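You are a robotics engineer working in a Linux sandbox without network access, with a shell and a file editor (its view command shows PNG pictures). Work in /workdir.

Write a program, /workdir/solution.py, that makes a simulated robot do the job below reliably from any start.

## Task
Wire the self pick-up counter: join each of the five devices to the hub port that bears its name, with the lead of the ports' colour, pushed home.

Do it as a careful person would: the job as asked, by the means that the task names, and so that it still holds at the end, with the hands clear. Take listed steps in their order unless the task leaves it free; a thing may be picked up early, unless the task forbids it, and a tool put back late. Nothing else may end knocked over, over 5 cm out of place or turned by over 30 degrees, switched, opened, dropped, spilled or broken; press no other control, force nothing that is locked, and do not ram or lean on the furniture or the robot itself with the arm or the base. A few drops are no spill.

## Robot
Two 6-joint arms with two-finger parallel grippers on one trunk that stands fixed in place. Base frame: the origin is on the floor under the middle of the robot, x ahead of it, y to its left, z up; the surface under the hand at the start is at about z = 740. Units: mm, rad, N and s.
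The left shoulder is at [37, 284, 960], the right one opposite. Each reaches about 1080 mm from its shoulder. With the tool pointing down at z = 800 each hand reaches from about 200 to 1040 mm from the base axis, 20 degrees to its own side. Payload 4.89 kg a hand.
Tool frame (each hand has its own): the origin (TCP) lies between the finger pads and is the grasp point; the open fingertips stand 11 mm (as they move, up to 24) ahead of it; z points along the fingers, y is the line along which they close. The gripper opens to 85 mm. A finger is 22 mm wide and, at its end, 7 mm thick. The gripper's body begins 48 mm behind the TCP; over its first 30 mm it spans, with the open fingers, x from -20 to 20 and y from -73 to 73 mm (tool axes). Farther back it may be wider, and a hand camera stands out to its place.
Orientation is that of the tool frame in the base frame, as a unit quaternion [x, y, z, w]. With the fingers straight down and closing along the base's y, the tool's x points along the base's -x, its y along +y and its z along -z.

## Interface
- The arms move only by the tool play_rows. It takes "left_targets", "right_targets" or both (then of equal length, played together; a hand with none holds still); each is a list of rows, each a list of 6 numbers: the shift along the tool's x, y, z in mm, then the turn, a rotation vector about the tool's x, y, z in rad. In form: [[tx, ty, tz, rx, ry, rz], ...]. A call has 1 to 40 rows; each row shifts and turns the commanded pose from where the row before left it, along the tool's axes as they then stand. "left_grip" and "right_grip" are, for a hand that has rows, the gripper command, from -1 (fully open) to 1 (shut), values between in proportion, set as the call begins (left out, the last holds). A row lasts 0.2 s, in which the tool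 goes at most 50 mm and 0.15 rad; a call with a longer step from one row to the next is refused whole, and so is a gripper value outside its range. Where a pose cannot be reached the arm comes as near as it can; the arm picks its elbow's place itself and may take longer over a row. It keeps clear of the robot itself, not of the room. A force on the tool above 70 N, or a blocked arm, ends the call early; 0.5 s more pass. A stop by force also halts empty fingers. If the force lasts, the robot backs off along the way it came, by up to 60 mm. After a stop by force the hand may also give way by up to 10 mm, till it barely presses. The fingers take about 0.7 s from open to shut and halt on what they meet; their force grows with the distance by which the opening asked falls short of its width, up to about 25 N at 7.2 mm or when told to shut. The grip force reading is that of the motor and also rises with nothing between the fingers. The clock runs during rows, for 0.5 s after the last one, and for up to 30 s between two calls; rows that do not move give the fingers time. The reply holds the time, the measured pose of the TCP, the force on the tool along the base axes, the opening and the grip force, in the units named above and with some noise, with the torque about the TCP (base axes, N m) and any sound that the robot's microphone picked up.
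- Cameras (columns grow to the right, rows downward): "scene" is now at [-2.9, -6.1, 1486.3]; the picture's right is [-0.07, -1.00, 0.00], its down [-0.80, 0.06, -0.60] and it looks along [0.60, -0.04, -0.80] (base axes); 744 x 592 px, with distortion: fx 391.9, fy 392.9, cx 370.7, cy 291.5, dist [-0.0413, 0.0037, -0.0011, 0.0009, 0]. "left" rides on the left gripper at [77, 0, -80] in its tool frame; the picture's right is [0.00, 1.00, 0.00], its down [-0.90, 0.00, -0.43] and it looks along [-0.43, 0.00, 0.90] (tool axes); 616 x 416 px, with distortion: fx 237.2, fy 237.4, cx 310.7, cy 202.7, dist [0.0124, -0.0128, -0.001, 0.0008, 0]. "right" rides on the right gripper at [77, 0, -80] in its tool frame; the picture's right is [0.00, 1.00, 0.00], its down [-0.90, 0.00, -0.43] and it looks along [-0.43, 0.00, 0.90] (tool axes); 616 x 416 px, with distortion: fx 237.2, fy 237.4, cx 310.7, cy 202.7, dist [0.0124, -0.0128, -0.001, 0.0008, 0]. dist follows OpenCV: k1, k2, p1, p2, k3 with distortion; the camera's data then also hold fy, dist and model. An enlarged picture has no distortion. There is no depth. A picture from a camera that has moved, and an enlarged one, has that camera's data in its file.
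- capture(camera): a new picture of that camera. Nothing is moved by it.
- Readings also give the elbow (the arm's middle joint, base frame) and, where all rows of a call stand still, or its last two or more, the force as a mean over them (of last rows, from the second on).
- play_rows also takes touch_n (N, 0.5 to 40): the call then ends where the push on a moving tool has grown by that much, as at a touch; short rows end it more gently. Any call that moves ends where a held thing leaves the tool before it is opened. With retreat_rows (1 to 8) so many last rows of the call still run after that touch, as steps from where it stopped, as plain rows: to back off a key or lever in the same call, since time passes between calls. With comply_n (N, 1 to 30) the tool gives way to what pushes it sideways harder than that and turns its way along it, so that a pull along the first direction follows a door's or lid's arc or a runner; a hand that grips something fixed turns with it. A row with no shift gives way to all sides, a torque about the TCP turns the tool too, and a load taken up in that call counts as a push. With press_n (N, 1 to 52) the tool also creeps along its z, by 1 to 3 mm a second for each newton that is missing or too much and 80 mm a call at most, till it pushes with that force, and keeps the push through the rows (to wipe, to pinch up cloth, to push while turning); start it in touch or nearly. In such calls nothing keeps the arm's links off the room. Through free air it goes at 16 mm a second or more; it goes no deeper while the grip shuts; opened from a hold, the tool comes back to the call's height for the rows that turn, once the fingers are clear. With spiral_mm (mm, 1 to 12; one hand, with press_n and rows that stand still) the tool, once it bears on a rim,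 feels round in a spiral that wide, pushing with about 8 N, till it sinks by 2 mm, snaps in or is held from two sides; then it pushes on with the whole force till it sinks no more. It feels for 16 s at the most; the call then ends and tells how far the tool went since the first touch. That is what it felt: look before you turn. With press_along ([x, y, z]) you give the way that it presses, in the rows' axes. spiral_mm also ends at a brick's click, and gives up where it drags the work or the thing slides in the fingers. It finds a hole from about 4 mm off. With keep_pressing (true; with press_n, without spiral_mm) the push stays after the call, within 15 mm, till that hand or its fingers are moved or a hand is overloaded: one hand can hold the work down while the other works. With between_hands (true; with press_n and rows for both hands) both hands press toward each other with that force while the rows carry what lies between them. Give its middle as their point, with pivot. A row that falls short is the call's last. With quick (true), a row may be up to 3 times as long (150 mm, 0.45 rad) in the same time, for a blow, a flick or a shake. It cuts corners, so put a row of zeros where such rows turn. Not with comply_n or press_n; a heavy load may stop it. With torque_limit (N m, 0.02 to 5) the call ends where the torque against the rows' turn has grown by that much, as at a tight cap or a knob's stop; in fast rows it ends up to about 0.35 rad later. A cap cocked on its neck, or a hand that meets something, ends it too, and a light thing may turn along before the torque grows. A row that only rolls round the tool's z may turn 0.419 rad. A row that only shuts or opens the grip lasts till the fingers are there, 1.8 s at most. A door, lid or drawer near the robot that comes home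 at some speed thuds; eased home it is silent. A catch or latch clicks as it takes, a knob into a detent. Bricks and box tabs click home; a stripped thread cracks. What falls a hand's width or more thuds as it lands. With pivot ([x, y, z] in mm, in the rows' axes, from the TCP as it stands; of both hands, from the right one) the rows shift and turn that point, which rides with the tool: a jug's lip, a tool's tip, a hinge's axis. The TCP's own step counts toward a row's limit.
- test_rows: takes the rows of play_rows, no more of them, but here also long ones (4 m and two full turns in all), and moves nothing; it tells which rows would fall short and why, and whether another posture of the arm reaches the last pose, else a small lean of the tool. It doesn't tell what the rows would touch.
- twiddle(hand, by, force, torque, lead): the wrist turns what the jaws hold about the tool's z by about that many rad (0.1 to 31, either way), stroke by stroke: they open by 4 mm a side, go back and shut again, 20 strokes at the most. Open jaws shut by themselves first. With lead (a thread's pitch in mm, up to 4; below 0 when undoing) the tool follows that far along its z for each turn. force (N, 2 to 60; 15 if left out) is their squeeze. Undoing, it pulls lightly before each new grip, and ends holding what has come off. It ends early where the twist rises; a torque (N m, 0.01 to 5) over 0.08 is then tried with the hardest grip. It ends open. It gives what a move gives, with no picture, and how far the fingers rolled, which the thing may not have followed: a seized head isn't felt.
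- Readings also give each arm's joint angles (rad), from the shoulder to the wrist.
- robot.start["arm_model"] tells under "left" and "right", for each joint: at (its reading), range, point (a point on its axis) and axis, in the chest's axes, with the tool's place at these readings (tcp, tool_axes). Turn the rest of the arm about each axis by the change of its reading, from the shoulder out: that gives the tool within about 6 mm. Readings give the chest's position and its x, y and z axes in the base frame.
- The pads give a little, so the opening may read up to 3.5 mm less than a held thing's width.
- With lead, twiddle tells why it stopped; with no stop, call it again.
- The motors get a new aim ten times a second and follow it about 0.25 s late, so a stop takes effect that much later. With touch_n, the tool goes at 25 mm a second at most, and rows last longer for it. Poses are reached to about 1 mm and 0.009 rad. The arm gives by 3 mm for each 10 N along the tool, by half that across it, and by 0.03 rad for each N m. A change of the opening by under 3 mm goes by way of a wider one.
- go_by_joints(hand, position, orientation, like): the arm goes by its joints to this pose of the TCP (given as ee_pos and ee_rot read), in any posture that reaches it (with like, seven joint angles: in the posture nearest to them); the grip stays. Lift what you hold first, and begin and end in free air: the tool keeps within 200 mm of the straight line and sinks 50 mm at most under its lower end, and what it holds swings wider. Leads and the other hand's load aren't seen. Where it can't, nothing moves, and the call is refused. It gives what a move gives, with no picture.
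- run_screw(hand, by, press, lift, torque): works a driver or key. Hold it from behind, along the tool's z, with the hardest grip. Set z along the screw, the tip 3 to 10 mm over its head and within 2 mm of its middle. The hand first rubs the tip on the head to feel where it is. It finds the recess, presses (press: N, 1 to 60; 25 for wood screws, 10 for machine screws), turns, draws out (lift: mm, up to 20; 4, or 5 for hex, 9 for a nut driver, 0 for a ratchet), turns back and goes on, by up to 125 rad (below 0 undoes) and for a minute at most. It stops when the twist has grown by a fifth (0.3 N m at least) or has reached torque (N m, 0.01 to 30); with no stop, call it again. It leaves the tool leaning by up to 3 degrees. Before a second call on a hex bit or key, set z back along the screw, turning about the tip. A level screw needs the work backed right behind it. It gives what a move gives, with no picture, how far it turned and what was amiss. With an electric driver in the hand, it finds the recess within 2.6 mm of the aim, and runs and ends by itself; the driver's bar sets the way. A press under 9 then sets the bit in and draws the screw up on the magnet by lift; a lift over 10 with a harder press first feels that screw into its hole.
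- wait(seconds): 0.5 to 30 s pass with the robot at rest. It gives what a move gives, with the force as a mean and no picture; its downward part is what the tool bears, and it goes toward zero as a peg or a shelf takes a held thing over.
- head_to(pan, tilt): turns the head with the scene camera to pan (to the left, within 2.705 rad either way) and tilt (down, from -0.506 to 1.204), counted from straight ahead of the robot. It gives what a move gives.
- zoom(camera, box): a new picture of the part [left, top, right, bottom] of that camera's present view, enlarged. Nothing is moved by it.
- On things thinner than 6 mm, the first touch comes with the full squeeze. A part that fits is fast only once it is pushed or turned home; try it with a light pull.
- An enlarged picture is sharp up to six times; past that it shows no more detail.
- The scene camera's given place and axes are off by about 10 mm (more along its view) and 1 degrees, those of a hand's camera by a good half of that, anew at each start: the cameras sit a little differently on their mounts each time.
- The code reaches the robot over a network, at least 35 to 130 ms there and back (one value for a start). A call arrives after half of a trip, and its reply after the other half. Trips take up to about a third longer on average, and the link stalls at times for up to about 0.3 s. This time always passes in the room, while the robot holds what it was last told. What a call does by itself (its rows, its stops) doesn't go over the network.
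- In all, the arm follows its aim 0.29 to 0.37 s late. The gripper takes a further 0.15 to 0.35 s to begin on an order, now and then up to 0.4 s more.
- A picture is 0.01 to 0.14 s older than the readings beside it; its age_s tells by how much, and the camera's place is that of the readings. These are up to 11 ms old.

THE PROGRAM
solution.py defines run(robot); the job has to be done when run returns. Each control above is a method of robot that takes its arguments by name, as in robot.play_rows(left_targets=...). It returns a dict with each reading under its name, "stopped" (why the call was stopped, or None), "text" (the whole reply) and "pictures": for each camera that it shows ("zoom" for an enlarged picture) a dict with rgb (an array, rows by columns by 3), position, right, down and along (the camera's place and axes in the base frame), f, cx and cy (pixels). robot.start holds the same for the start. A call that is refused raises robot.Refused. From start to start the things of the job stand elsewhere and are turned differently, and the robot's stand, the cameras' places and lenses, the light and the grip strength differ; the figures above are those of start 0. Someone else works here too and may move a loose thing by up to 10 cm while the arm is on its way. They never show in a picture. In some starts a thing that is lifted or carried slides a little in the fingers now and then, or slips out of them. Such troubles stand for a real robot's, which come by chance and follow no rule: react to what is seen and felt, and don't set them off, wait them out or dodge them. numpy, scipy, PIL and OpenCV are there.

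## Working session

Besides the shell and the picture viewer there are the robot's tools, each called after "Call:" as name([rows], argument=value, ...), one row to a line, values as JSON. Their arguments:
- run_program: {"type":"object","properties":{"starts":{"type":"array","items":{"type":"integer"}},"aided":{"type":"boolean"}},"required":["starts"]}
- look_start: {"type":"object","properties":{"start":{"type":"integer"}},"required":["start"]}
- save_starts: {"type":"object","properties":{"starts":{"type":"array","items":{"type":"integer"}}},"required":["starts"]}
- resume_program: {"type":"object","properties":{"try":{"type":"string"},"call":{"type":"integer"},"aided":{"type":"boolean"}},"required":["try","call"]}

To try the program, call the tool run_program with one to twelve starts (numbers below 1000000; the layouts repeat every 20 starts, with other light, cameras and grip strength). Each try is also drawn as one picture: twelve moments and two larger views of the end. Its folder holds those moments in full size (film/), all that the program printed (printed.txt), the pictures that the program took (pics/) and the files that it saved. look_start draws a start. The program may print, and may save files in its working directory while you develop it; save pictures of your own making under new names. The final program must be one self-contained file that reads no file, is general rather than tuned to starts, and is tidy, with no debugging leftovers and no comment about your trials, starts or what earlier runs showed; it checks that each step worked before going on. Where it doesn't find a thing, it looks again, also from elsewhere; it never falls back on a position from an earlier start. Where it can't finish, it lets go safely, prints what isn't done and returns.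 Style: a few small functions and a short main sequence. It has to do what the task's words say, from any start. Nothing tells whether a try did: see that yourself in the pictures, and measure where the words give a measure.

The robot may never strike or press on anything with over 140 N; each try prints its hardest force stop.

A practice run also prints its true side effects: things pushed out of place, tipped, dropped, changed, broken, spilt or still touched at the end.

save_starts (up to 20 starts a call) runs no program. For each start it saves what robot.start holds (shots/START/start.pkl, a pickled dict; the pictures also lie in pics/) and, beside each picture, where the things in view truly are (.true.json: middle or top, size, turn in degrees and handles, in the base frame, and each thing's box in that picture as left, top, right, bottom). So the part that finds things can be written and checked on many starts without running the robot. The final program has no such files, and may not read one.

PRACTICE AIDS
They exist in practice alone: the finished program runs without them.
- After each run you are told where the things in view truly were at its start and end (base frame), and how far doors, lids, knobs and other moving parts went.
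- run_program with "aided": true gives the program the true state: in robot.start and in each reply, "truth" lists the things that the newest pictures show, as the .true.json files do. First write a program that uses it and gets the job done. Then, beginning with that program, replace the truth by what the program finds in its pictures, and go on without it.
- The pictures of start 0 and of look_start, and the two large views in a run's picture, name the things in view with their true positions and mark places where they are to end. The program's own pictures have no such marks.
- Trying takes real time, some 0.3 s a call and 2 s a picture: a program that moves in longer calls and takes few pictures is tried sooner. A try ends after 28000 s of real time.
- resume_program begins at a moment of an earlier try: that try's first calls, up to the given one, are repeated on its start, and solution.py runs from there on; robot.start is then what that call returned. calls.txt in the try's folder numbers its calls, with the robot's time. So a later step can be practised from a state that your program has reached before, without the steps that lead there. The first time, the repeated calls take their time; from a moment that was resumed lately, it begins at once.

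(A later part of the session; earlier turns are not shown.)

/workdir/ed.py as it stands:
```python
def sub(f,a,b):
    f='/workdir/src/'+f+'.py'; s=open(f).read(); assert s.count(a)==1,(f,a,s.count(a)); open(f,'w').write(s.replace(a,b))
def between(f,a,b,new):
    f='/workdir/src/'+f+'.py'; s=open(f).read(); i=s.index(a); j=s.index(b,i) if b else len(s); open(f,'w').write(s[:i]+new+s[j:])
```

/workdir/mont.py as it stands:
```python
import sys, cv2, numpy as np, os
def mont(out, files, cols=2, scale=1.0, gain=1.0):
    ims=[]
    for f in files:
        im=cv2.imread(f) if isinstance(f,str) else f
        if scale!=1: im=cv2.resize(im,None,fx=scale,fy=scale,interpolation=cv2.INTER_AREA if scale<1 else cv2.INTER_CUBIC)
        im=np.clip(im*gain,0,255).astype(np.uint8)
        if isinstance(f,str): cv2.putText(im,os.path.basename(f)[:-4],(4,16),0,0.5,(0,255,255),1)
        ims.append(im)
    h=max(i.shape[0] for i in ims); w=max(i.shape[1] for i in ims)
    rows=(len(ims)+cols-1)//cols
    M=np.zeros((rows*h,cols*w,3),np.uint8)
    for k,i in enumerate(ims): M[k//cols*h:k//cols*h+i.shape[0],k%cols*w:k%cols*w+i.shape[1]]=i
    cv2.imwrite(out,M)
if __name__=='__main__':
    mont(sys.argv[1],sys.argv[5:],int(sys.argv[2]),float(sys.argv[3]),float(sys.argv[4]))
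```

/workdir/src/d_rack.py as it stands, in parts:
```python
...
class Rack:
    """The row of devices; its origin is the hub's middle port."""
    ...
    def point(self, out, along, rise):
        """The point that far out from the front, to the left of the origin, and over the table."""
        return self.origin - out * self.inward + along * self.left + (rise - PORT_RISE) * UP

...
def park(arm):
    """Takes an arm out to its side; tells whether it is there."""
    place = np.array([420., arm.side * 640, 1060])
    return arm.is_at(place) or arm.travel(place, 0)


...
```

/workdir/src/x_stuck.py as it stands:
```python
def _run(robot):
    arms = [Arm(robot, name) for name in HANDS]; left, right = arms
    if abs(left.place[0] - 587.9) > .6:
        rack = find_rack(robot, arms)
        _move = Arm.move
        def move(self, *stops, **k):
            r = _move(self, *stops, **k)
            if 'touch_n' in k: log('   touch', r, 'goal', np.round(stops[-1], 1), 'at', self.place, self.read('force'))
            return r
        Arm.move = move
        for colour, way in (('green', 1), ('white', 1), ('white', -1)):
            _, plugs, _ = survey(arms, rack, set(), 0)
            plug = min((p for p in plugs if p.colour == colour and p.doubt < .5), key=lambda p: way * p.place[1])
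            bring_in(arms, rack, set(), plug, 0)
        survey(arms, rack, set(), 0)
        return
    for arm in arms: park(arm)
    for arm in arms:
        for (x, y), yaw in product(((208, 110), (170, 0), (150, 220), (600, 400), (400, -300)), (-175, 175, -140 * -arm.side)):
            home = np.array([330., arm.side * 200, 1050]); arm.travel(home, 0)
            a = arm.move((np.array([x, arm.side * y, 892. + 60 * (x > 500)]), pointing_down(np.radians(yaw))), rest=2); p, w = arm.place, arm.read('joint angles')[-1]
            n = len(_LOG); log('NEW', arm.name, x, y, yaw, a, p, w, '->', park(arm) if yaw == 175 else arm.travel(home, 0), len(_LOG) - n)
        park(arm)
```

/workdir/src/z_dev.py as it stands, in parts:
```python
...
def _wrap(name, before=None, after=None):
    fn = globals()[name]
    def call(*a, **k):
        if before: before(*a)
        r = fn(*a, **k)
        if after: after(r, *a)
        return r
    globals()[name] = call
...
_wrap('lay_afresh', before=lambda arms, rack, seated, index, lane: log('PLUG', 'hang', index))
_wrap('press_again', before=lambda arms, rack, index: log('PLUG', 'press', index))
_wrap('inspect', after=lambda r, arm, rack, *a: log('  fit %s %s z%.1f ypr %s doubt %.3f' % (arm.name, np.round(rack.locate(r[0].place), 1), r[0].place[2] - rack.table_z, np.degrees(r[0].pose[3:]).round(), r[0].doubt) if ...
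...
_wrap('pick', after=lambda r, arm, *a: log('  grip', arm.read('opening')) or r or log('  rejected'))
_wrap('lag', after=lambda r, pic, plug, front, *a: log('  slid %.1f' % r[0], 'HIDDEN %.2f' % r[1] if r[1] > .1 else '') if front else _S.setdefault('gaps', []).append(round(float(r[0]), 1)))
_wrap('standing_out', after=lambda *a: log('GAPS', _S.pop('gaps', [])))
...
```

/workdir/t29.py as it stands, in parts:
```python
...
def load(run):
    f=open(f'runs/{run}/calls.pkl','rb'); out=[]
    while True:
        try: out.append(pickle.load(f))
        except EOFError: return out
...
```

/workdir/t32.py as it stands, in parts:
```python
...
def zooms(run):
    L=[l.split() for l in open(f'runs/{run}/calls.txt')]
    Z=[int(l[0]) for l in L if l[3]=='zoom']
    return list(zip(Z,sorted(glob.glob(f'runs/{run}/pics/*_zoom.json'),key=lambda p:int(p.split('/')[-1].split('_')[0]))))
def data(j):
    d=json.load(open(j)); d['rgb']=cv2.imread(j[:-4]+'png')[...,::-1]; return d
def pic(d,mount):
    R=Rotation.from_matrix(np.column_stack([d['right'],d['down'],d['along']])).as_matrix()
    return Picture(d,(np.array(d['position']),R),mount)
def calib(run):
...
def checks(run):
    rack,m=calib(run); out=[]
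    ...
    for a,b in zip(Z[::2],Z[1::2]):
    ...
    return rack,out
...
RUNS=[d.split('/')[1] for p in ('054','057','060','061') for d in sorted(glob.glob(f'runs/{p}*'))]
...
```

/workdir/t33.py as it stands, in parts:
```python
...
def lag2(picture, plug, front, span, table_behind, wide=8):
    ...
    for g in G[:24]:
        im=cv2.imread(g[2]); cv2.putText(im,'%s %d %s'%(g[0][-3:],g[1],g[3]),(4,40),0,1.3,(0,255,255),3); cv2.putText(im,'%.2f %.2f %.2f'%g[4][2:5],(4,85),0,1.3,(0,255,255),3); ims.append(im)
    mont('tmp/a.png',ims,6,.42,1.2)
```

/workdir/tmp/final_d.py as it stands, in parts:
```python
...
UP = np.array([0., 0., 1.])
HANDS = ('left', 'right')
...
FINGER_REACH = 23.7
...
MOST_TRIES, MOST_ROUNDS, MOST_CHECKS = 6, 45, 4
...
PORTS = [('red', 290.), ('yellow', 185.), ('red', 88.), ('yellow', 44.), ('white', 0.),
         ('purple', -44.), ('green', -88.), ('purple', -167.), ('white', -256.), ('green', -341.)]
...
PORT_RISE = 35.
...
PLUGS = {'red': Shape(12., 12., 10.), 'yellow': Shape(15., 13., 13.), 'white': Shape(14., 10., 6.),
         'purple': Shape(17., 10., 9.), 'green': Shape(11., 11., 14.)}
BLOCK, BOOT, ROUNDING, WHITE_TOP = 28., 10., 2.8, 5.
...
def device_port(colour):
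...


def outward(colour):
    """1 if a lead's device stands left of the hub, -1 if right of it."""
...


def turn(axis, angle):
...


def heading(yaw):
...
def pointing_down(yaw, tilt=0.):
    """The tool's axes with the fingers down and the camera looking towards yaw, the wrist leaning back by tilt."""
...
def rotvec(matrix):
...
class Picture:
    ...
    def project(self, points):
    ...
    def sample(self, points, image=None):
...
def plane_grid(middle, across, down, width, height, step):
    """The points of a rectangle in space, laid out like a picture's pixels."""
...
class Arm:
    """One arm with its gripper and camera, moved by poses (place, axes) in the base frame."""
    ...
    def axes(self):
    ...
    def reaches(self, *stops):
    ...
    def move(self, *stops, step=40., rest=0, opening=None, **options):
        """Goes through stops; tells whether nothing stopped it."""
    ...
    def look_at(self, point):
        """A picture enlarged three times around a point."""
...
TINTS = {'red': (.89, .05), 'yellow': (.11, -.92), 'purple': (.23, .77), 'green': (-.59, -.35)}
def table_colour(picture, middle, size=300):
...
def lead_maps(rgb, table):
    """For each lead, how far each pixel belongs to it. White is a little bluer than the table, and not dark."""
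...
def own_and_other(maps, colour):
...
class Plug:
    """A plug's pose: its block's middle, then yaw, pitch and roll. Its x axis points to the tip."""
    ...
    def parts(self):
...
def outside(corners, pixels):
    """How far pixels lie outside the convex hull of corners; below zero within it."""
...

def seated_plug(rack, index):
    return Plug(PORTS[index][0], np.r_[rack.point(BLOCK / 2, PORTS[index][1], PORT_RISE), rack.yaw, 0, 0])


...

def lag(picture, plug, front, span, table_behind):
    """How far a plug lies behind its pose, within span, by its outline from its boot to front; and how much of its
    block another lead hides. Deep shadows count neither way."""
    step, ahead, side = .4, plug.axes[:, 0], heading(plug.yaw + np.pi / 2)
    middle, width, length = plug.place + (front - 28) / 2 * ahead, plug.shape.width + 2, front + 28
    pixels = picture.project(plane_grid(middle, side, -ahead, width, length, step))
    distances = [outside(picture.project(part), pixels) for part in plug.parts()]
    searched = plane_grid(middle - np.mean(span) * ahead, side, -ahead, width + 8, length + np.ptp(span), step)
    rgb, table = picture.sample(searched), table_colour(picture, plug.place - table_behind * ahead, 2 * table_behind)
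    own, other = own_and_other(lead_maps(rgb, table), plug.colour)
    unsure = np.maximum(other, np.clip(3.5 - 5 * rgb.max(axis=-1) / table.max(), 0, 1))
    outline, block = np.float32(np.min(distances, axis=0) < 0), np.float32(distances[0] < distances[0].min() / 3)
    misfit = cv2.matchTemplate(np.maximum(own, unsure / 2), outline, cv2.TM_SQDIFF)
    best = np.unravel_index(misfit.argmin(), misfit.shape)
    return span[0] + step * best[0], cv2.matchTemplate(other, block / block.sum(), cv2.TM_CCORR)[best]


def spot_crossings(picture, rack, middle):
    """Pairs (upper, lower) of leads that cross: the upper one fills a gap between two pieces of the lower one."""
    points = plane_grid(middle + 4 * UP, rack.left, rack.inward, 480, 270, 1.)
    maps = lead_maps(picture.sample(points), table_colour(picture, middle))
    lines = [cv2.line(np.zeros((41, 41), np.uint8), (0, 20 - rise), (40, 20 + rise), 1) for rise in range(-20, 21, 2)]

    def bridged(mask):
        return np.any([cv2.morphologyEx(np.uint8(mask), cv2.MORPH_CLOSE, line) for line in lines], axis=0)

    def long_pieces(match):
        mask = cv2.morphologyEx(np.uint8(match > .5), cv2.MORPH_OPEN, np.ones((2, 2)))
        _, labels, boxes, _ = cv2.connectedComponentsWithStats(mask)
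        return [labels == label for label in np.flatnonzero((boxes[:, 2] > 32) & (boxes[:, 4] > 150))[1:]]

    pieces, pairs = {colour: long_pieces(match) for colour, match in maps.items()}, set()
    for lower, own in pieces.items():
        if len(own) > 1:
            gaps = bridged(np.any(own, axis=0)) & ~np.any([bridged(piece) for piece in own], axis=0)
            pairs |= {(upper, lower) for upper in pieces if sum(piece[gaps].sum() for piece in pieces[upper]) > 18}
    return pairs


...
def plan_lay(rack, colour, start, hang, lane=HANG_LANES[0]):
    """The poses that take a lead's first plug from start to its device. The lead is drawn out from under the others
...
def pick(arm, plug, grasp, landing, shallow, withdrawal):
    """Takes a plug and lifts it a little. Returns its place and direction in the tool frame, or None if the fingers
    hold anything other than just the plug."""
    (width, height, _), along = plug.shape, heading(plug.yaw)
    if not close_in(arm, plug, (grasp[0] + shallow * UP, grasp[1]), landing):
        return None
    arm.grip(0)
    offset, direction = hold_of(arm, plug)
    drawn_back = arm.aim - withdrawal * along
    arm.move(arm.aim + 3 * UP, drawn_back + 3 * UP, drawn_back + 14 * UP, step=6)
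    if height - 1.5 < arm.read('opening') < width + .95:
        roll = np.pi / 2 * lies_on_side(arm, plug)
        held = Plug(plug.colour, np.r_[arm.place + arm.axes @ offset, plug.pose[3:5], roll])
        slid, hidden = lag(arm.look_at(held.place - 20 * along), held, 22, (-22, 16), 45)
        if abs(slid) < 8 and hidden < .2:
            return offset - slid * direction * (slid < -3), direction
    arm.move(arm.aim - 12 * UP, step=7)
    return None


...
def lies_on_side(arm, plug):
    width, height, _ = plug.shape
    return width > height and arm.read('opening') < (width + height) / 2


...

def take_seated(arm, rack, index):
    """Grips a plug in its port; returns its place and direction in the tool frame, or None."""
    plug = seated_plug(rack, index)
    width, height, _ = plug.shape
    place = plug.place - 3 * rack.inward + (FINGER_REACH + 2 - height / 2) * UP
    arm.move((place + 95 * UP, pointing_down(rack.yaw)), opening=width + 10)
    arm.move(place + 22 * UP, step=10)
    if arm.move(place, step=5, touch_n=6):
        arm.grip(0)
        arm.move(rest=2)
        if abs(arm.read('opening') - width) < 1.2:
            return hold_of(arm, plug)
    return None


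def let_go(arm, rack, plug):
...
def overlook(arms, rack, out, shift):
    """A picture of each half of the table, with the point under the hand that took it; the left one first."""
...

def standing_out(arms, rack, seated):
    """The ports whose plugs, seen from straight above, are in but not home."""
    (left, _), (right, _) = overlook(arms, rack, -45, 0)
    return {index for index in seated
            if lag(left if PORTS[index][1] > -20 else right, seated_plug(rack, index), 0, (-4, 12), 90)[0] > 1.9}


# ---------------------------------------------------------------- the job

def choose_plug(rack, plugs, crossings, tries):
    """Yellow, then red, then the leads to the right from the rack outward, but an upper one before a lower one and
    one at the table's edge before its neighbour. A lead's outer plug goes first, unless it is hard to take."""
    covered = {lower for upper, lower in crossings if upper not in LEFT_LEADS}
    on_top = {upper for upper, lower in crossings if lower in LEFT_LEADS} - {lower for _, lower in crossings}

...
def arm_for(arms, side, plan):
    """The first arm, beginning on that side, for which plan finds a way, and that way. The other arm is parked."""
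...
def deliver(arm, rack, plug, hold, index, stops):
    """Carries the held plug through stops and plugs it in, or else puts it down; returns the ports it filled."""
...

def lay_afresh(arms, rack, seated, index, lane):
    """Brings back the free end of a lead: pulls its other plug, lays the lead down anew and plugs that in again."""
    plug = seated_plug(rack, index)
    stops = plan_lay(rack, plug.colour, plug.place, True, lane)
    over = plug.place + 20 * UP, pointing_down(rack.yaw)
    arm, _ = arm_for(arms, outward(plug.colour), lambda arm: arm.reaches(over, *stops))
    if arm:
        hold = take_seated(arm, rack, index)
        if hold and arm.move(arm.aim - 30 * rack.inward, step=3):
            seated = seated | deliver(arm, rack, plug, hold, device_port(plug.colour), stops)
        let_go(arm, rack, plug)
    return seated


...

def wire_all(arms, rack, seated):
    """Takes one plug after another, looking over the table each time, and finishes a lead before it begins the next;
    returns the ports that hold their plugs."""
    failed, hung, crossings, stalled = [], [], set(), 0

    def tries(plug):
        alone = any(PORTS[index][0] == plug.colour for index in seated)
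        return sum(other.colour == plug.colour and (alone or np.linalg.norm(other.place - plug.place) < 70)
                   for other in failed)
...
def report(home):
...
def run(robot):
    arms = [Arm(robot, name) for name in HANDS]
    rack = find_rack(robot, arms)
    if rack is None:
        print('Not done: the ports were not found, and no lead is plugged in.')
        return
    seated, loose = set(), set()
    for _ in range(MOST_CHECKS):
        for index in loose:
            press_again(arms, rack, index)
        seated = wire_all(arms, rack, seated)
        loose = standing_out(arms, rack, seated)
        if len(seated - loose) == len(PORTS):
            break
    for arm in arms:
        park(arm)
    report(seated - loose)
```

```bash
cd /workdir; cat src/a_head.py src/b_arm.py; cat src/x_fault.py src/x_snag.py; cat f.sh b.sh build.sh ed.py
```

```text
"""Wires the pick-up counter: each lead joins a device to the hub port of the same colour.

The hand cameras find the rack and the plugs. A lead's first plug is drawn outward and goes into its device,
its second one is folded back to the hub. The table is looked over after every step. Units are mm, rad and N.
"""
from collections import namedtuple
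from contextlib import suppress
from functools import lru_cache
from itertools import product

import cv2
import numpy as np
from numpy.lib.stride_tricks import sliding_window_view
from scipy.optimize import least_squares
from scipy.spatial.transform import Rotation
from scipy.special import expit

UP = np.array([0., 0., 1.])
HANDS = ('left', 'right')
STILL = [0.] * 6
TABLE_Z = 740.
FINGER_REACH = 23.7
TILTS = (0., .3, .5)
SNAG_FORCE = 8.
MOST_TRIES, MOST_ROUNDS, MOST_CHECKS = 6, 45, 4
HANG_LANES = (170., 150., 185., 160.)

# The rack: each port's colour and its place along the front, to the left of the hub's middle.
PORTS = [('red', 290.), ('yellow', 185.), ('red', 88.), ('yellow', 44.), ('white', 0.),
         ('purple', -44.), ('green', -88.), ('purple', -167.), ('white', -256.), ('green', -341.)]
HUB, LEFT_LEADS = range(2, 7), ('yellow', 'red')
PORT_RISE = 35.
PORT_PLATE = (23.1, 19.1)
RACK_SPAN, RACK_HEIGHT = (-378., 328.), 80.
# The part of the table where leads can lie: how far out from the front, and from where to where along it.
MAT = (310., -468., 400.)
# How far to the left or right a lead is drawn by one plug to bring its other plug in front of the hub.
DRAW_LEFT, DRAW_RIGHT = 580., -497.

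# A plug is a boot, a block and a metal tip in a line.
Shape = namedtuple('Shape', 'width height tip')
PLUGS = {'red': Shape(12., 12., 10.), 'yellow': Shape(15., 13., 13.), 'white': Shape(14., 10., 6.),
         'purple': Shape(17., 10., 9.), 'green': Shape(11., 11., 14.)}
BLOCK, BOOT, ROUNDING, WHITE_TOP = 28., 10., 2.8, 5.
YAWS = np.radians(np.arange(-175, 180, 10))


def mate(index):
    """The other port of the same colour."""
    return next(other for other, (colour, _) in enumerate(PORTS) if colour == PORTS[index][0] and other != index)


def device_port(colour):
    return next(index for index, (other, _) in enumerate(PORTS) if other == colour and index not in HUB)


def outward(colour):
    """1 if a lead's device stands left of the hub, -1 if right of it."""
    return 1 if colour in LEFT_LEADS else -1


def turn(axis, angle):
    return Rotation.from_rotvec(np.asarray(axis, float) * angle).as_matrix()


def heading(yaw):
    return np.array([np.cos(yaw), np.sin(yaw), 0.])


def pointing_down(yaw, tilt=0.):
    """The tool's axes with the fingers down and the camera looking towards yaw, the wrist leaning back by tilt."""
    return turn(UP, yaw) @ np.diag([-1., 1., -1.]) @ turn([0, 1, 0], -tilt)


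def rotvec(matrix):
    return Rotation.from_matrix(matrix).as_rotvec()


# ---------------------------------------------------------------- arms and cameras

class Picture:
    """An undistorted picture and its camera, which rides on a carrier (place, axes) at a mount."""

    def __init__(self, data, carrier, mount):
        self.f, self.centre = data['f'], np.array([data['cx'], data['cy']])
        self.carrier = carrier
        self.set_mount(mount)
        self.rgb = unclip(data['rgb'], self.f / (self.place[2] - TABLE_Z))

    def set_mount(self, mount):
        place, axes = self.carrier
        self.place, self.axes = place + axes @ mount[:3], axes @ turn(mount[3:], 1)

    def project(self, points):
        local = (np.asarray(points) - self.place) @ self.axes
        return local[..., :2] / np.maximum(local[..., 2:], 1) * self.f + self.centre

    def shows(self, points):
        pixels = self.project(points)
        return ((pixels >= 0) & (pixels <= np.array(self.rgb.shape[1::-1]) - 1)).all(axis=-1)

    def sample(self, points, image=None):
        pixels = self.project(points).astype(np.float32)
        return cv2.remap(self.rgb if image is None else image, pixels[..., 0], pixels[..., 1], cv2.INTER_LINEAR)


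def unclip(rgb, pixels_per_mm):
    """Gives narrow things that are too bright for the camera the bluish tint by which the white lead is known."""
    rgb, size = np.array(rgb, np.float32), int(19 * pixels_per_mm)
    narrow = cv2.morphologyEx(rgb.max(axis=-1), cv2.MORPH_TOPHAT, np.ones((size, size)))
    rgb[..., 2] += 30 * np.clip((rgb[..., 2] - 245) / 8, 0, 1) * np.clip((narrow - 8) / 10, 0, 1)
    return rgb


def given_mount(data, place, axes):
    """The camera's pose as its picture gives it, as a shift and a turn in a carrier's axes."""
    camera_axes = np.column_stack([data['right'], data['down'], data['along']])
    return np.r_[(data['position'] - place) @ axes, rotvec(axes.T @ camera_axes)]


def plane_grid(middle, across, down, width, height, step):
    """The points of a rectangle in space, laid out like a picture's pixels."""
    columns, rows = (np.arange(-round(size / 2 / step), round(size / 2 / step) + 1) * step for size in (width, height))
    return middle + columns[None, :, None] * across + rows[:, None, None] * down


class Arm:
    """One arm with its gripper and camera, moved by poses (place, axes) in the base frame."""

    def __init__(self, robot, name):
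        self.robot, self.name = robot, name
        self.side = 1 if name == 'left' else -1
        self.reply, self.lens = robot.start, robot.start['pictures'][name]
        self.aim, self.aim_axes, self.posture = self.place, self.axes, self.read('joint angles')
        self.mount = self.given_mount = given_mount(self.lens, self.place, self.axes)

    def read(self, what):
        return np.array(self.reply[f'{self.name}_{what}'], float)

    def heard(self, sound):
        return sound in str(self.reply.get('heard', ''))

    @property
    def place(self):
        return self.read('ee_pos')

    @property
    def axes(self):
        return Rotation.from_quat(self.read('ee_rot')).as_matrix()

    def rows_through(self, stops, step, angle):
        """The rows from the commanded pose through stops, each a place or a pose, and the pose they end at."""
        rows, place, axes = [], self.aim, self.aim_axes
        for stop in stops:
            goal, goal_axes = stop if isinstance(stop, tuple) else (stop, axes)
            shift, swing = (goal - place) @ axes, rotvec(axes.T @ goal_axes)
            count = int(max(1, np.ceil(np.linalg.norm(shift) / step), np.ceil(np.linalg.norm(swing) / angle)))
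            rows += [(np.r_[shift @ turn(swing, i / count), swing] / count).tolist() for i in range(count)]
            place, axes = goal, goal_axes
        return rows, place, axes

    def reaches(self, *stops):
        rows = self.rows_through(stops, 200., .8)[0]
        try:
            return 'fall short' not in self.robot.test_rows(**{f'{self.name}_targets': rows})['text']
        except self.robot.Refused:
            return False

    def move(self, *stops, step=40., rest=0, opening=None, **options):
        """Goes through stops; tells whether nothing stopped it."""
        rows, self.aim, self.aim_axes = self.rows_through(stops, step, .12)
        rows += [STILL] * rest
        if opening is not None:
            options[f'{self.name}_grip'] = float(np.clip(1 - opening / 42.5, -1, 1))
        for first in range(0, len(rows), 40):
            self.reply = self.robot.play_rows(**{f'{self.name}_targets': rows[first:first + 40]}, **options)
            if self.reply['stopped'] or 'out of reach' in self.reply['text'] or 'press_n' in options:
                self.aim, self.aim_axes = self.place, self.axes
                return False
        self.track()
        return True

    def track(self):
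        """The joints move in small steps, so the commanded pose is kept as a mean of the readings in free air."""
        if np.linalg.norm(self.read('force')) < 3:
            gain = .35 if np.linalg.norm(self.place - self.aim) < 10 else 1
            self.aim = self.aim + gain * (self.place - self.aim)
            self.aim_axes = self.aim_axes @ turn(rotvec(self.aim_axes.T @ self.axes), gain)

    def is_at(self, place):
        return np.linalg.norm(self.place - place) < 20

    def travel(self, place, yaw):
        """Goes through free air with open fingers, first turning a wrist that is near its end back; tells whether
        it got there."""
        wrist = self.side * self.read('joint angles')[-1]
        unwound = self.aim_axes @ turn(UP, wrist - np.clip(wrist, -1.7, 1.7))
        self.move((self.aim, unwound), (place, pointing_down(yaw)), rest=1, opening=85)
        if not self.is_at(place) and not self.reply['stopped']:
            self.move(np.r_[self.aim[:2], place[2]])
            self.go_by_joints(place, pointing_down(yaw))
        return self.is_at(place)

    def go_by_joints(self, place, axes):
        """Goes to a pose, if it can, in a posture like the one the arm began in."""
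        with suppress(self.robot.Refused):
            self.reply = self.robot.go_by_joints(hand=self.name, position=place.tolist(), like=self.posture.tolist(),
                                                 orientation=Rotation.from_matrix(axes).as_quat().tolist())
            self.aim, self.aim_axes = self.place, self.axes

    def carry(self, *stops):
        """Takes a held plug through stops, halting if its lead catches; tells whether it got there."""
        return self.move(*stops, step=20, touch_n=SNAG_FORCE)

    def grip(self, opening):
        self.move(rest=1, opening=opening)

    def look(self, box):
        data = self.robot.zoom(camera=self.name, box=list(box))['pictures']['zoom']
        return Picture(data, (self.place, self.axes), self.mount)

    def look_at(self, point):
        """A picture enlarged three times around a point."""
        size = np.array(self.lens['rgb'].shape[1::-1])
        corner = Picture(self.lens, (self.place, self.axes), self.mount).project(point) - size / 6
        corner = np.clip(corner, 0, size - size // 3).astype(int)
        return self.look(np.r_[corner, corner + size // 3].tolist())

    def viewpoint(self, target, azimuth, elevation, distance, roll=0.):
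        """The tool's pose at which the camera looks at target."""
        along = np.cos(elevation) * heading(azimuth) - np.sin(elevation) * UP
        right = heading(azimuth + np.pi / 2)
        axes = np.column_stack([right, np.cross(along, right), along]) @ turn(UP, roll) @ turn(self.mount[3:], -1)
        return target - distance * along - axes @ self.mount[:3], axes



_deliver, _rng, _FAULTS = deliver, np.random.default_rng(), []
def deliver(arm, rack, plug, hold, index, stops):
    if len(_FAULTS) < 2 and _rng.random() < (.5 if index in (0, 1) else .2):
        rows = arm.rows_through(stops, 20, .12)[0]; k = int(_rng.integers(5, min(len(rows), 40)))
        arm.reply = arm.robot.play_rows(**{arm.name + '_targets': rows[:k]}); arm.aim, arm.aim_axes = arm.place, arm.axes
        arm.grip(30); _FAULTS.append(1)
        log('  FAULT', np.round(rack.locate(arm.place)), round(arm.place[2] - 740))
        return set()
    return _deliver(arm, rack, plug, hold, index, stops)
_deliver, _done = deliver, []
def deliver(arm, rack, plug, hold, index, stops):
    if index in HUB and plug.colour in ('yellow', 'white') and plug.colour not in _done:
        _done.append(plug.colour)
        log('  FAULT taut')
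        along = PORTS[mate(index)][1] - outward(plug.colour) * 640
        stops = [stops[0], rack.point(150, along, 300 if plug.colour == 'yellow' else 450), *stops[1:]]
    return _deliver(arm, rack, plug, hold, index, stops)
#!/bin/bash
/workdir/build.sh a_head b_arm c_colour d_rack e_plug f_hand g_main; cd /workdir; python -c "import solution"
#!/bin/bash
/workdir/build.sh a_head b_arm c_colour d_rack e_plug f_hand g_main z_dev; cd /workdir; python -c "import solution"
#!/bin/bash
cd /workdir; for n in "$@"; do cat src/$n.py; done > solution.py
def sub(f,a,b):
    f='/workdir/src/'+f+'.py'; s=open(f).read(); assert s.count(a)==1,(f,a,s.count(a)); open(f,'w').write(s.replace(a,b))
def between(f,a,b,new):
    f='/workdir/src/'+f+'.py'; s=open(f).read(); i=s.index(a); j=s.index(b,i) if b else len(s); open(f,'w').write(s[:i]+new+s[j:])
```

```bash
cd /workdir; cat src/d_rack.py | sed -n 60,139p; tail -30 runs/061_start274/calls.txt; ls tmp/cal_* | wc -l; nproc
```

```text
    offsets = []
    for image, size, other in ((patch, width, height), (patch.transpose(1, 0, 2), height, width)):
        row, band = len(image) // 2, int((other / 2 - 5) / step)
        slope = np.linalg.norm(np.gradient(image[row - band:row + band + 1].mean(axis=0), axis=0), axis=1)
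        places = (np.arange(len(slope)) - len(slope) // 2) * step
        shifts = np.arange(-3, 3.01, .05)
        low, high = (np.interp(shifts + sign * size / 2, places, slope) for sign in (-1, 1))
        fit = np.sqrt(low * high)
        if fit.max() < 1.2 or abs(shifts[fit.argmax()]) > 2.8:
            return None
        weight = np.maximum(fit - .7 * fit.max(), 0) * (np.abs(shifts - shifts[fit.argmax()]) < 1)
        offsets.append(shifts @ weight / weight.sum())
    return picture.project(rack.port(index) + offsets[0] * rack.left + offsets[1] * UP)


def adjust(arms, views, rack, finder, tolerance):
    """Fits the rack's pose and both cameras' mounts to the ports seen; also returns the misfits."""
    seen = [(arm, picture, index, finder(picture, rack, index))
            for arm, picture in views for index in range(len(PORTS))]
    seen = [sight for sight in seen if sight[3] is not None]

    def apply(values):
        for number, arm in enumerate(arms):
            arm.mount = values[4 + 6 * number:10 + 6 * number]
        for arm, picture in views:
            picture.set_mount(arm.mount)
        return Rack(values[:4])

    def misfits(values):
        trial = apply(values)
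        priors = [(arm.mount - arm.given_mount) / [30, 30, 30, .04, .04, .04] for arm in arms]
        priors.append([(trial.table_z - TABLE_Z) / 4])
        return np.concatenate([(picture.project(trial.port(index)) - pixel) / tolerance
                               for _, picture, index, pixel in seen] + priors)

    fit = least_squares(misfits, np.concatenate([rack.pose] + [arm.mount for arm in arms]),
                        loss='soft_l1' if tolerance > 1 else 'cauchy', x_scale='jac')
    errors = np.hypot(*fit.fun[:2 * len(seen)].reshape(-1, 2).T) * tolerance
    return apply(fit.x), [(arm, index, error) for (arm, _, index, _), error in zip(seen, errors)]


def measure_rack(arms, rack):
    """Looks at the ports from several sides with each hand, which also calibrates the hands' cameras."""
    views = []
    for arm in arms:
        for along, azimuth, elevation, roll in ((250, .0, .75, .0), (140, .45, .6, -.25), (20, -.4, .65, .3),
                                                (0, .3, .5, .35), (100, -.1, .85, -.4)):
            target = rack.point(0, arm.side * along - 25, PORT_RISE - 12)
            arm.move(arm.viewpoint(target, rack.yaw + arm.side * azimuth, elevation, 215, arm.side * roll), rest=3)
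            views.append((arm, arm.look((126, 10, 496, 260))))
        if not park(arm):
            return None
    for finder, tolerance in ((port_by_colour, 3), (port_by_colour, 3), (port_by_edges, 1), (port_by_edges, .5)):
        rack, misfits = adjust(arms, views, rack, finder, tolerance)
    good = min(sum(error < 1.5 for seer, _, error in misfits if seer is arm) for arm in arms)
    return rack if good >= 10 else None


def park(arm):
    """Takes an arm out to its side; tells whether it is there."""
    place = np.array([420., arm.side * 640, 1060])
    return arm.is_at(place) or arm.travel(place, 0)


def find_rack(robot, arms):
    """Finds the rack with the head's camera, looking again from other angles if need be, and measures it."""
    for angles in (None, (0., .85), (.25, 1.), (-.25, 1.)):
        if not all(park(arm) for arm in arms):
            break
        if angles:
            robot.head_to(pan=angles[0], tilt=angles[1])
        data = robot.zoom(camera='scene', box=[110, 90, 634, 507])['pictures']['zoom']
        base = np.zeros(3), np.eye(3)
        rack = spot_rack(Picture(data, base, given_mount(data, *base)))
        rack = rack and measure_rack(arms, rack)
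        if rack:
            return rack
    return None


339 758.8 s play_rows
340 758.9 s test_rows
341 760.7 s play_rows
342 763.0 s play_rows
343 764.8 s play_rows
344 766.1 s play_rows
345 767.3 s play_rows
346 769.8 s play_rows
347 771.2 s play_rows
348 772.9 s play_rows
349 778.0 s play_rows
350 778.1 s test_rows
351 781.8 s play_rows
352 784.2 s play_rows
353 785.9 s play_rows
354 787.3 s play_rows
355 788.4 s play_rows
356 790.9 s play_rows
357 792.3 s play_rows
358 793.8 s play_rows
359 797.4 s play_rows
360 797.4 s zoom
361 801.5 s play_rows
362 801.6 s zoom
363 804.0 s play_rows
364 804.1 s zoom
365 806.2 s play_rows
366 806.3 s zoom
367 809.5 s play_rows
368 813.6 s play_rows
44
2
```

```bash
cd /workdir; cat t31.py; grep -i -n "purple\|plug" runs/061_start274/*.txt | head -20; ls runs/061_start274; python - <<'E'
from t33 import *
rack,C=checks('061_start274')
for z,l,r in C:
    print(z, np.array([lag2(l if PORTS[i][1]>-20 else r,seated_plug(rack,i),0,(-4,12),90,16)[:2] for i in range(10)]).T.round(1))
    pts=plane_grid(rack.point(20,-130,35),-rack.left,-rack.inward,220,110,.25)
    cv2.imwrite('tmp/a.png',r.sample(pts)[...,::-1].clip(0,255).astype('uint8'))
print('ok')
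E
```

```text
import glob, json, sys
from mont import mont
exec(''.join(open(f'/workdir/src/{n}.py').read() for n in 'a_head b_arm c_colour d_rack e_plug'.split()))
run=sys.argv[1]; c=np.array([float(a) for a in sys.argv[2:5]])
P=sorted(glob.glob(f'runs/{run}/pics/*_zoom.json'),key=lambda p:int(p.split('/')[-1].split('_')[0]))
ims=[]
for j in P[-4:]:
    d=json.load(open(j)); d['rgb']=cv2.imread(j[:-4]+'png'); base=np.zeros(3),np.eye(3)
    p=Picture(d,base,given_mount(d,*base))
    if p.shows(c): ims.append(np.uint8(np.clip(p.sample(plane_grid(c,heading(-np.pi/2),heading(np.pi),170,110,.25)),0,255)))
mont('tmp/a.png',ims,2,1.0,1.2); print(len(ims))
runs/061_start274/printed.txt:1:All five leads are plugged in.
calls.txt
film
film.png
pics
printed.txt
solution.py
336 [[ 0.  -0.4 -0.8  0.  -0.8 -0.8 -1.2  2.4  0.  -1.2]
 [ 0.   0.4  0.   2.  -0.4  0.   0.4 -7.6 -0.4  0.8]]
364 [[ 0.   0.  -0.8  0.4 -0.4 -0.8 -0.8  2.4 -0.8 -1.2]
 [ 0.   0.  -0.4  1.6 -0.4  0.4  0.4 -7.6  1.2  0.8]]
ok
```

View /workdir/tmp/a.png

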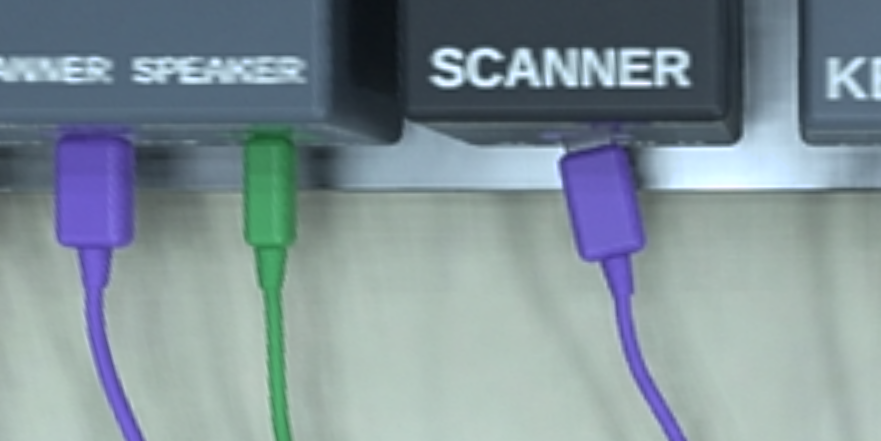

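```bash
cd /workdir; cp -r src tmp/src_d; PYTHONPATH=. python - <<'E'
from ed import *
sub('e_plug','''def seated_plug(rack, index):
    return Plug(PORTS[index][0], np.r_[rack.point(BLOCK / 2, PORTS[index][1], PORT_RISE), rack.yaw, 0, 0])''',
'''def seated_plug(rack, index, gap=0.):
    return Plug(PORTS[index][0], np.r_[rack.point(BLOCK / 2 + gap, PORTS[index][1], PORT_RISE), rack.yaw, 0, 0])''')
between('e_plug','def lag(','def spot_crossings','''def lag(picture, plug, front, span, aside, table_behind):
    """How far a plug lies behind its pose, within span, and beside it, within aside, by its outline from its boot to
    front; and how much of its block another lead hides. Deep shadows count neither way."""
    step, ahead, side = .4, plug.axes[:, 0], heading(plug.yaw + np.pi / 2)
    middle, width, length = plug.place + (front - 28) / 2 * ahead, plug.shape.width + 2, front + 28
    pixels = picture.project(plane_grid(middle, side, -ahead, width, length, step))
    distances = [outside(picture.project(part), pixels) for part in plug.parts()]
    searched = plane_grid(middle - np.mean(span) * ahead, side, -ahead, width + 2 * aside, length + np.ptp(span), step)
    rgb, table = picture.sample(searched), table_colour(picture, plug.place - table_behind * ahead, 2 * table_behind)
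    own, other = own_and_other(lead_maps(rgb, table), plug.colour)
    unsure = np.maximum(other, np.clip(3.5 - 5 * rgb.max(axis=-1) / table.max(), 0, 1))
    outline, block = np.float32(np.min(distances, axis=0) < 0), np.float32(distances[0] < distances[0].min() / 3)
    misfit = cv2.matchTemplate(np.maximum(own, unsure / 2), outline, cv2.TM_SQDIFF)
    best = np.unravel_index(misfit.argmin(), misfit.shape)
    hidden = cv2.matchTemplate(other, block / block.sum(), cv2.TM_CCORR)[best]
    return span[0] + step * best[0], step * best[1] - aside, hidden


''')
sub('f_hand','slid, hidden = lag(arm.look_at(held.place - 20 * along), held, 22, (-22, 16), 45)','slid, _, hidden = lag(arm.look_at(held.place - 20 * along), held, 22, (-22, 16), 4, 45)')
sub('f_hand','arm.move(arm.aim - 12 * UP, step=7)','arm.move(arm.aim - 12 * UP, step=4, touch_n=6)')
between('f_hand','def take_seated','    width, height, _ = plug.shape\n    place = plug.place - 3','''def take_seated(arm, rack, plug):
    """Grips a plug in its port, straightening it; returns its place and direction in the tool frame, or None."""
''')
sub('f_hand','pointing_down(rack.yaw)), opening=width + 10)','pointing_down(rack.yaw)), opening=width + 24)')
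between('g_main','def standing_out','# ---------------------------------------------------------------- the job','''def standing_out(arms, rack, seated):
    """The ports whose plugs, seen from straight above, stand out or askew, with the gap that each leaves."""
    gaps = {}
    for (picture, _), ports in zip(overlook(arms, rack, -45, 0), (range(5), range(5, 10))):
        offsets = {index: lag(picture, seated_plug(rack, index), 0, (-4, 12), 8, 90)[:2]
                   for index in ports if index in seated}
        for index, offset in offsets.items():
            gap, skew = offset - np.clip(np.median(list(offsets.values()), axis=0), -1, 1)
            if gap > 1.9 or abs(skew) > 3:
                gaps[index] = gap
    return gaps


''')
between('g_main','def lay_afresh','def wire_all','''def replug(arms, rack, plug, index, stops=()):
    """Pulls a plug, carries it through stops and puts it into a port; returns the ports it filled."""
    over, filled = (plug.place + 20 * UP, pointing_down(rack.yaw)), set()
    arm, _ = arm_for(arms, outward(plug.colour), lambda arm: arm.reaches(over, *stops))
    if arm:
        hold = take_seated(arm, rack, plug)
        if hold and arm.move(arm.aim - 30 * rack.inward, step=3):
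            filled = deliver(arm, rack, plug, hold, index, stops)
        let_go(arm, rack, plug)
    return filled


def lay_afresh(arms, rack, seated, index, lane):
    """Brings back the free end of a lead: pulls its other plug, lays the lead down anew and plugs that in again."""
    plug = seated_plug(rack, index)
    stops = plan_lay(rack, plug.colour, plug.place, True, lane)
    return seated | replug(arms, rack, plug, device_port(plug.colour), stops)


''')
between('g_main','    seated, loose = set(), set()',None,'''    seated, gaps = set(), {}
    for _ in range(MOST_CHECKS):
        for index, gap in gaps.items():
            replug(arms, rack, seated_plug(rack, index, gap), index)
        seated = wire_all(arms, rack, seated)
        gaps = standing_out(arms, rack, seated)
        if len(seated) == len(PORTS) and not gaps:
            break
    for arm in arms:
        park(arm)
    report(seated - set(gaps))
''')
sub('z_dev',"_wrap('press_again', before=lambda arms, rack, index: log('PLUG', 'press', index))","_wrap('replug', before=lambda arms, rack, plug, index, *a: log('PLUG', 'replug', index))")
sub('z_dev',"'HIDDEN %.2f' % r[1] if r[1] > .1 else '') if front else _S.setdefault('gaps', []).append(round(float(r[0]), 1)))","'HIDDEN %.2f' % r[2] if r[2] > .1 else '') if front else _S.setdefault('gaps', []).append(np.round(r[:2], 1).tolist()))")
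E
cat > t35.py <<'E'
from t32 import *
def ends(run):
    rack,C=checks(run); out=[]
    for z,l,r in C:
        v=np.array([lag(l if i<5 else r,seated_plug(rack,i),0,(-4,12),8,90)[:2] for i in range(10)])
        for s in (slice(0,5),slice(5,10)): v[s]-=np.clip(np.median(v[s],axis=0),-1,1)
        out.append((run,z,v))
    return out
if __name__=='__main__':
    import multiprocessing as mp
    E=sum(mp.Pool(2).map(ends,RUNS),[])
    V=np.array([e[2] for e in E]); print(len(E),'lag',np.sort(V[...,0].ravel())[-10:].round(1),'side',np.sort(np.abs(V[...,1]).ravel())[-10:].round(1))
    for run,z,v in E:
        if v[:,0].max()>1.3 or abs(v[:,1]).max()>1.9: print(run,z,v.T.round(1).tolist())
E
time python t35.py
python - <<'E'
from t32 import *
j=dict(zooms('061_start274'))[231]; print(j)
im=cv2.imread(j[:-4]+'png'); cv2.imwrite('tmp/a.png',im)
E
```

```text
48 lag [0.8 0.8 0.8 0.8 0.8 0.8 1.2 1.2 3.2 3.2] side [1.2 1.2 1.2 1.6 1.6 1.6 2.  2.  7.6 8. ]
054_start234 281 [[0.0, 0.4, -0.4, 0.8, -0.4, 0.4, 0.0, 0.4, 0.0, -0.4], [0.0, 0.0, -0.4, 2.0, -0.8, 0.0, 0.0, 0.0, 0.0, 0.0]]
061_start274 336 [[0.4, 0.0, -0.4, 0.4, -0.4, 0.0, -0.4, 3.2, 0.8, -0.4], [0.0, 0.4, 0.0, 2.0, -0.4, 0.0, 0.4, -7.6, -0.4, 0.8]]
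061_start274 364 [[0.0, 0.0, -0.8, 0.4, -0.4, 0.0, 0.0, 3.2, 0.0, -0.4], [0.0, 0.0, -0.4, 1.6, -0.4, 0.0, 0.0, -8.0, 0.8, 0.4]]
runs/061_start274/pics/268_zoom.json
real	0m2.577s
user	0m4.156s
sys	0m0.307s
```

View /workdir/tmp/a.png

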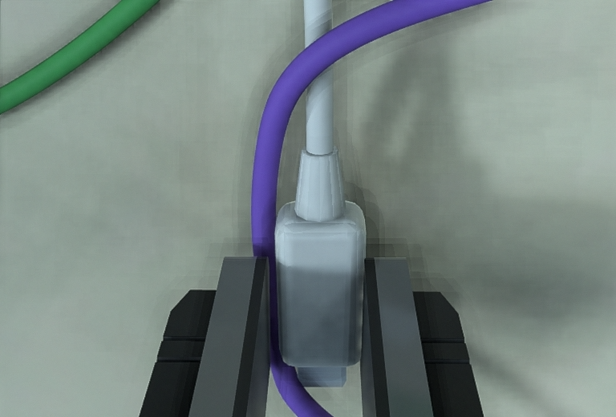

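```bash
cd /workdir; cat > t36.py <<'E'
from t32 import *
def pinch(picture, plug):
    ahead, side = plug.axes[:, 0], heading(plug.yaw + np.pi / 2)
    points = plane_grid(plug.place, side, -ahead, plug.shape.width + 10, BLOCK+4, .4)
    maps = lead_maps(picture.sample(points), table_colour(picture, plug.place - 45 * ahead, 90))
    return {c: max((m[:, s].max(axis=1) > .5).mean() for s in (slice(0, 20), slice(-20, None))) for c, m in maps.items() if c != plug.colour}
from t33 import lag2
def grips(run):
    rack,m=calib(run); out=[]
    for z,j in zooms(run)[11:]:
        d=json.load(open(j))
        if d['position'][2]>900: continue
        d=data(j); best=None
        for mount in m:
            p=pic(d,mount); cam=np.array([[0,1,0],[-.9,0,-.43],[-.43,0,.9]]).T; cam/=np.linalg.norm(cam,axis=0)
            R=p.carrier[1]@cam.T; tcp=p.carrier[0]-R@[77,0,-80]; yaw=np.arctan2(-R[1,0],-R[0,0])
            for c in PLUGS:
                pl=Plug(c,np.r_[tcp+R@[-3,0,FINGER_REACH-PLUGS[c].height/2+3],yaw,0,0])
                r=lag2(p,pl,22,(-22,16),45); s=r[-1]-.03*abs(r[1])
                if best is None or s>best[0]: best=(s,p,pl,r)
        out.append((run,z,j,best[2].colour,pinch(*best[1:3]),best[3]))
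    return out
if __name__=='__main__':
    import multiprocessing as mp
    G=sum(mp.Pool(2).map(grips,RUNS),[]); print(len(G))
    G.sort(key=lambda g:-max(g[4].values())); ims=[]
    for g in G[:18]:
        c=max(g[4],key=g[4].get); print(g[0],g[1],g[3],c,round(g[4][c],2),np.round(g[5],2))
        im=cv2.imread(g[2][:-4]+'png'); cv2.putText(im,'%s %d %s'%(g[0][-3:],g[1],g[3]),(4,40),0,1.3,(0,255,255),3); cv2.putText(im,'%s %.2f'%(c,g[4][c]),(4,85),0,1.3,(0,255,255),3); ims.append(im)
    mont('tmp/a.png',ims,6,.42,1.2); print('ok')
E
time python t36.py
```

```text
459
054_start235 116 red white 1.0 [5.6  0.8  0.   0.   0.   0.94]
054_start236 307 purple white 1.0 [ 0.4  -2.    0.    0.   -0.    0.98]
060_start268 131 red white 1.0 [4.8  1.2  0.   0.   0.   0.87]
061_start296 89 yellow white 1.0 [ 2.   -0.8  -0.    0.    0.    0.94]
057_start255 44 yellow white 0.99 [ 2.   -0.4   0.    0.   -0.    0.95]
057_start257 68 yellow white 0.99 [ 0.    0.   -0.    0.    0.    0.95]
061_start296 136 red white 0.99 [ 0.4  -0.4  -0.    0.01  0.01  0.85]
054_start236 135 red white 0.96 [ 0.   -0.8   0.    0.    0.    0.95]
060_start263 146 red white 0.96 [2.   0.   0.   0.   0.   0.94]
054_start234 66 yellow white 0.95 [ 1.2   0.    0.    0.   -0.    0.97]
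054_start239 68 yellow white 0.95 [ 2.4   0.4   0.    0.   -0.    0.97]
057_start256 69 yellow white 0.95 [-13.2   -0.4   -0.     0.01   0.     0.78]
057_start256 106 yellow white 0.95 [ 1.2  -0.4  -0.    0.03 -0.    0.95]
057_start258 111 red white 0.95 [2.  0.  0.  0.  0.  0.9]
060_start260 228 purple white 0.95 [-0.4   0.    0.    0.    0.    0.97]
060_start270 184 purple white 0.95 [-0.8   0.    0.    0.    0.    0.99]
061_start279 67 yellow white 0.95 [ 2.    0.4   0.    0.03 -0.    0.93]
054_start233 66 green white 0.94 [2.8  0.   0.   0.   0.   0.88]
ok
real	0m29.737s
user	0m53.620s
sys	0m0.955s
```

```bash
cd /workdir; sed -i "s/if c != plug.colour}/if c != plug.colour and c in TINTS}/" t36.py; python t36.py
```

```text
459
061_start274 231 white purple 0.84 [-0.8  -2.4   0.    0.    0.    0.59]
057_start254 270 green yellow 0.53 [1.2  0.8  0.01 0.04 0.04 0.86]
061_start274 139 red purple 0.44 [12.8  -0.4  -0.    0.    0.    0.91]
057_start258 252 green yellow 0.38 [ 0.8  -0.4   0.    0.    0.    0.87]
054_start234 129 red purple 0.32 [8.8 0.  0.  0.  0.  0.9]
060_start276 283 white green 0.32 [9.6  0.4  0.   0.01 0.01 0.73]
061_start296 68 yellow green 0.3 [-20.     2.8    0.03   0.03   0.     0.52]
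057_start256 991 white green 0.28 [-8.4   0.   -0.    0.    0.    0.75]
061_start278 193 red purple 0.28 [-19.2    0.4    0.     0.     0.     0.98]
054_start230 241 white green 0.27 [-0.4  -0.4   0.    0.01  0.01  0.76]
061_start293 66 green yellow 0.27 [ 2.8  -1.2   0.    0.01  0.01  0.85]
057_start256 69 yellow green 0.23 [-13.2   -0.4   -0.     0.01   0.     0.78]
060_start268 88 yellow green 0.21 [-6.4   0.4  -0.   -0.    0.    0.88]
060_start261 137 red yellow 0.2 [-1.6   0.4   0.    0.01  0.01  0.95]
061_start271 68 white purple 0.2 [-14.    -1.2    0.28   0.2    0.2    0.47]
061_start296 300 white green 0.2 [ 0.4   0.   -0.    0.    0.    0.78]
057_start257 118 red yellow 0.16 [2.8  0.   0.   0.01 0.01 0.87]
060_start268 250 green yellow 0.16 [-1.2  -0.8   0.    0.01  0.01  0.93]
ok
```

```bash
cd /workdir; PYTHONPATH=. python - <<'E'
from ed import *
sub('e_plug','def spot_crossings','''def has_cable_alongside(picture, plug):
    """Whether another lead runs all along a side of the held plug, as one does that is caught in the fingers."""
    ahead, side = plug.axes[:, 0], heading(plug.yaw + np.pi / 2)
    points = plane_grid(plug.place, side, -ahead, plug.shape.width + 10, BLOCK + 4, .4)
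    maps = lead_maps(picture.sample(points), table_colour(picture, plug.place - 45 * ahead, 90))
    return any((maps[colour][:, band].max(axis=1) > .5).mean() > .7
               for colour in set(TINTS) - {plug.colour} for band in (slice(20), slice(-20, None)))


def spot_crossings''')
sub('f_hand','''        slid, _, hidden = lag(arm.look_at(held.place - 20 * along), held, 22, (-22, 16), 4, 45)
        if abs(slid) < 8 and hidden < .2:''','''        picture = arm.look_at(held.place - 20 * along)
        slid, _, hidden = lag(picture, held, 22, (-22, 16), 4, 45)
        if abs(slid) < 8 and hidden < .2 and not has_cable_alongside(picture, held):''')
E
python - <<'E'
import pickle, numpy as np
p,m=pickle.load(open('/workdir/tmp/cal_061_start274.pkl','rb'))
open('/workdir/src/x_res.py','w').write(f'''
def _run(robot):
    arms = [Arm(robot, name) for name in HANDS]
    rack = Rack(np.array({p.tolist()}))
    for arm, d in zip(arms, np.array({[x.tolist() for x in m]})):
        R = turn(arm.mount[3:], 1)
        arm.mount = np.r_[arm.mount[:3] + R @ d[:3], rotvec(R @ turn(d[3:], 1))]
    seated = set(range(10))
    gaps = standing_out(arms, rack, seated); print(gaps)
    for index, gap in gaps.items():
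        print(replug(arms, rack, seated_plug(rack, index, gap), index))
    for index in (4, 3):
        print(replug(arms, rack, seated_plug(rack, index, 2.), index))
    print(standing_out(arms, rack, seated))
    for arm in arms: park(arm)
''')
E
cat src/x_ret.py | head -20; grep -n "pictures" src/x_*.py | head; ./build.sh a_head b_arm c_colour d_rack e_plug f_hand g_main z_dev x_res; python -c "import solution"
```

```text
def peek(robot, rack, colour):
    r = robot.capture(camera='scene')
    T = [t for t in _truth(r) if t[0] == colour and t[3]['foot_top_z'][0] < 748]
    return ' '.join('(%d,%d y%d h%d)' % (*rack.locate(t[1]), t[3]['yaw'] + 90, t[3]['foot_top_z'][1] - 740) for t in T)


def run(robot):
    robot = Spy(robot)
    arms = [Arm(robot, name) for name in HANDS]
    rack = find_rack(robot, arms)
    keep_calibration(rack, arms)
    seated, plugs, _ = survey(arms, rack, set(), 0)
    for colour, far, high in (('purple', 450, 210), ('yellow', 555, 150)):
        way = outward(colour)
        arm = arms[way < 0]; park(arms[way > 0])
        rough = max((p for p in plugs if p.colour == colour and p.doubt < .3), key=lambda p: way * p.place[1])
        plug, picture = inspect(arm, rack, set(), rough)
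        hold = pick(arm, plug, plan_grasp(rack, set(), plug, 0), 0, 0, 0)
src/x_aided.py:16:    scene = Picture(robot.zoom(camera='scene', box=[150, 110, 594, 463])['pictures']['zoom'], np.zeros(6))
src/x_exp.py:7:    robot.start = dict(robot.start, pictures={h: robot.capture(camera=h)['pictures'][h] for h in HANDS})
```

```bash
cd /workdir; sed -i "s/^def _run(robot):/def _run(robot):\n    robot.start = dict(robot.start, pictures={h: robot.capture(camera=h)['pictures'][h] for h in HANDS})/" src/x_res.py; ./build.sh a_head b_arm c_colour d_rack e_plug f_hand g_main z_dev x_res; python -c "import solution"; head -5 src/x_res.py | cut -c1-150
```

```text
def _run(robot):
    robot.start = dict(robot.start, pictures={h: robot.capture(camera=h)['pictures'][h] for h in HANDS})
    arms = [Arm(robot, name) for name in HANDS]
    rack = Rack(np.array([575.7528142988814, 124.09612677558627, 775.1803125998662, -0.0011604947371691868]))
```

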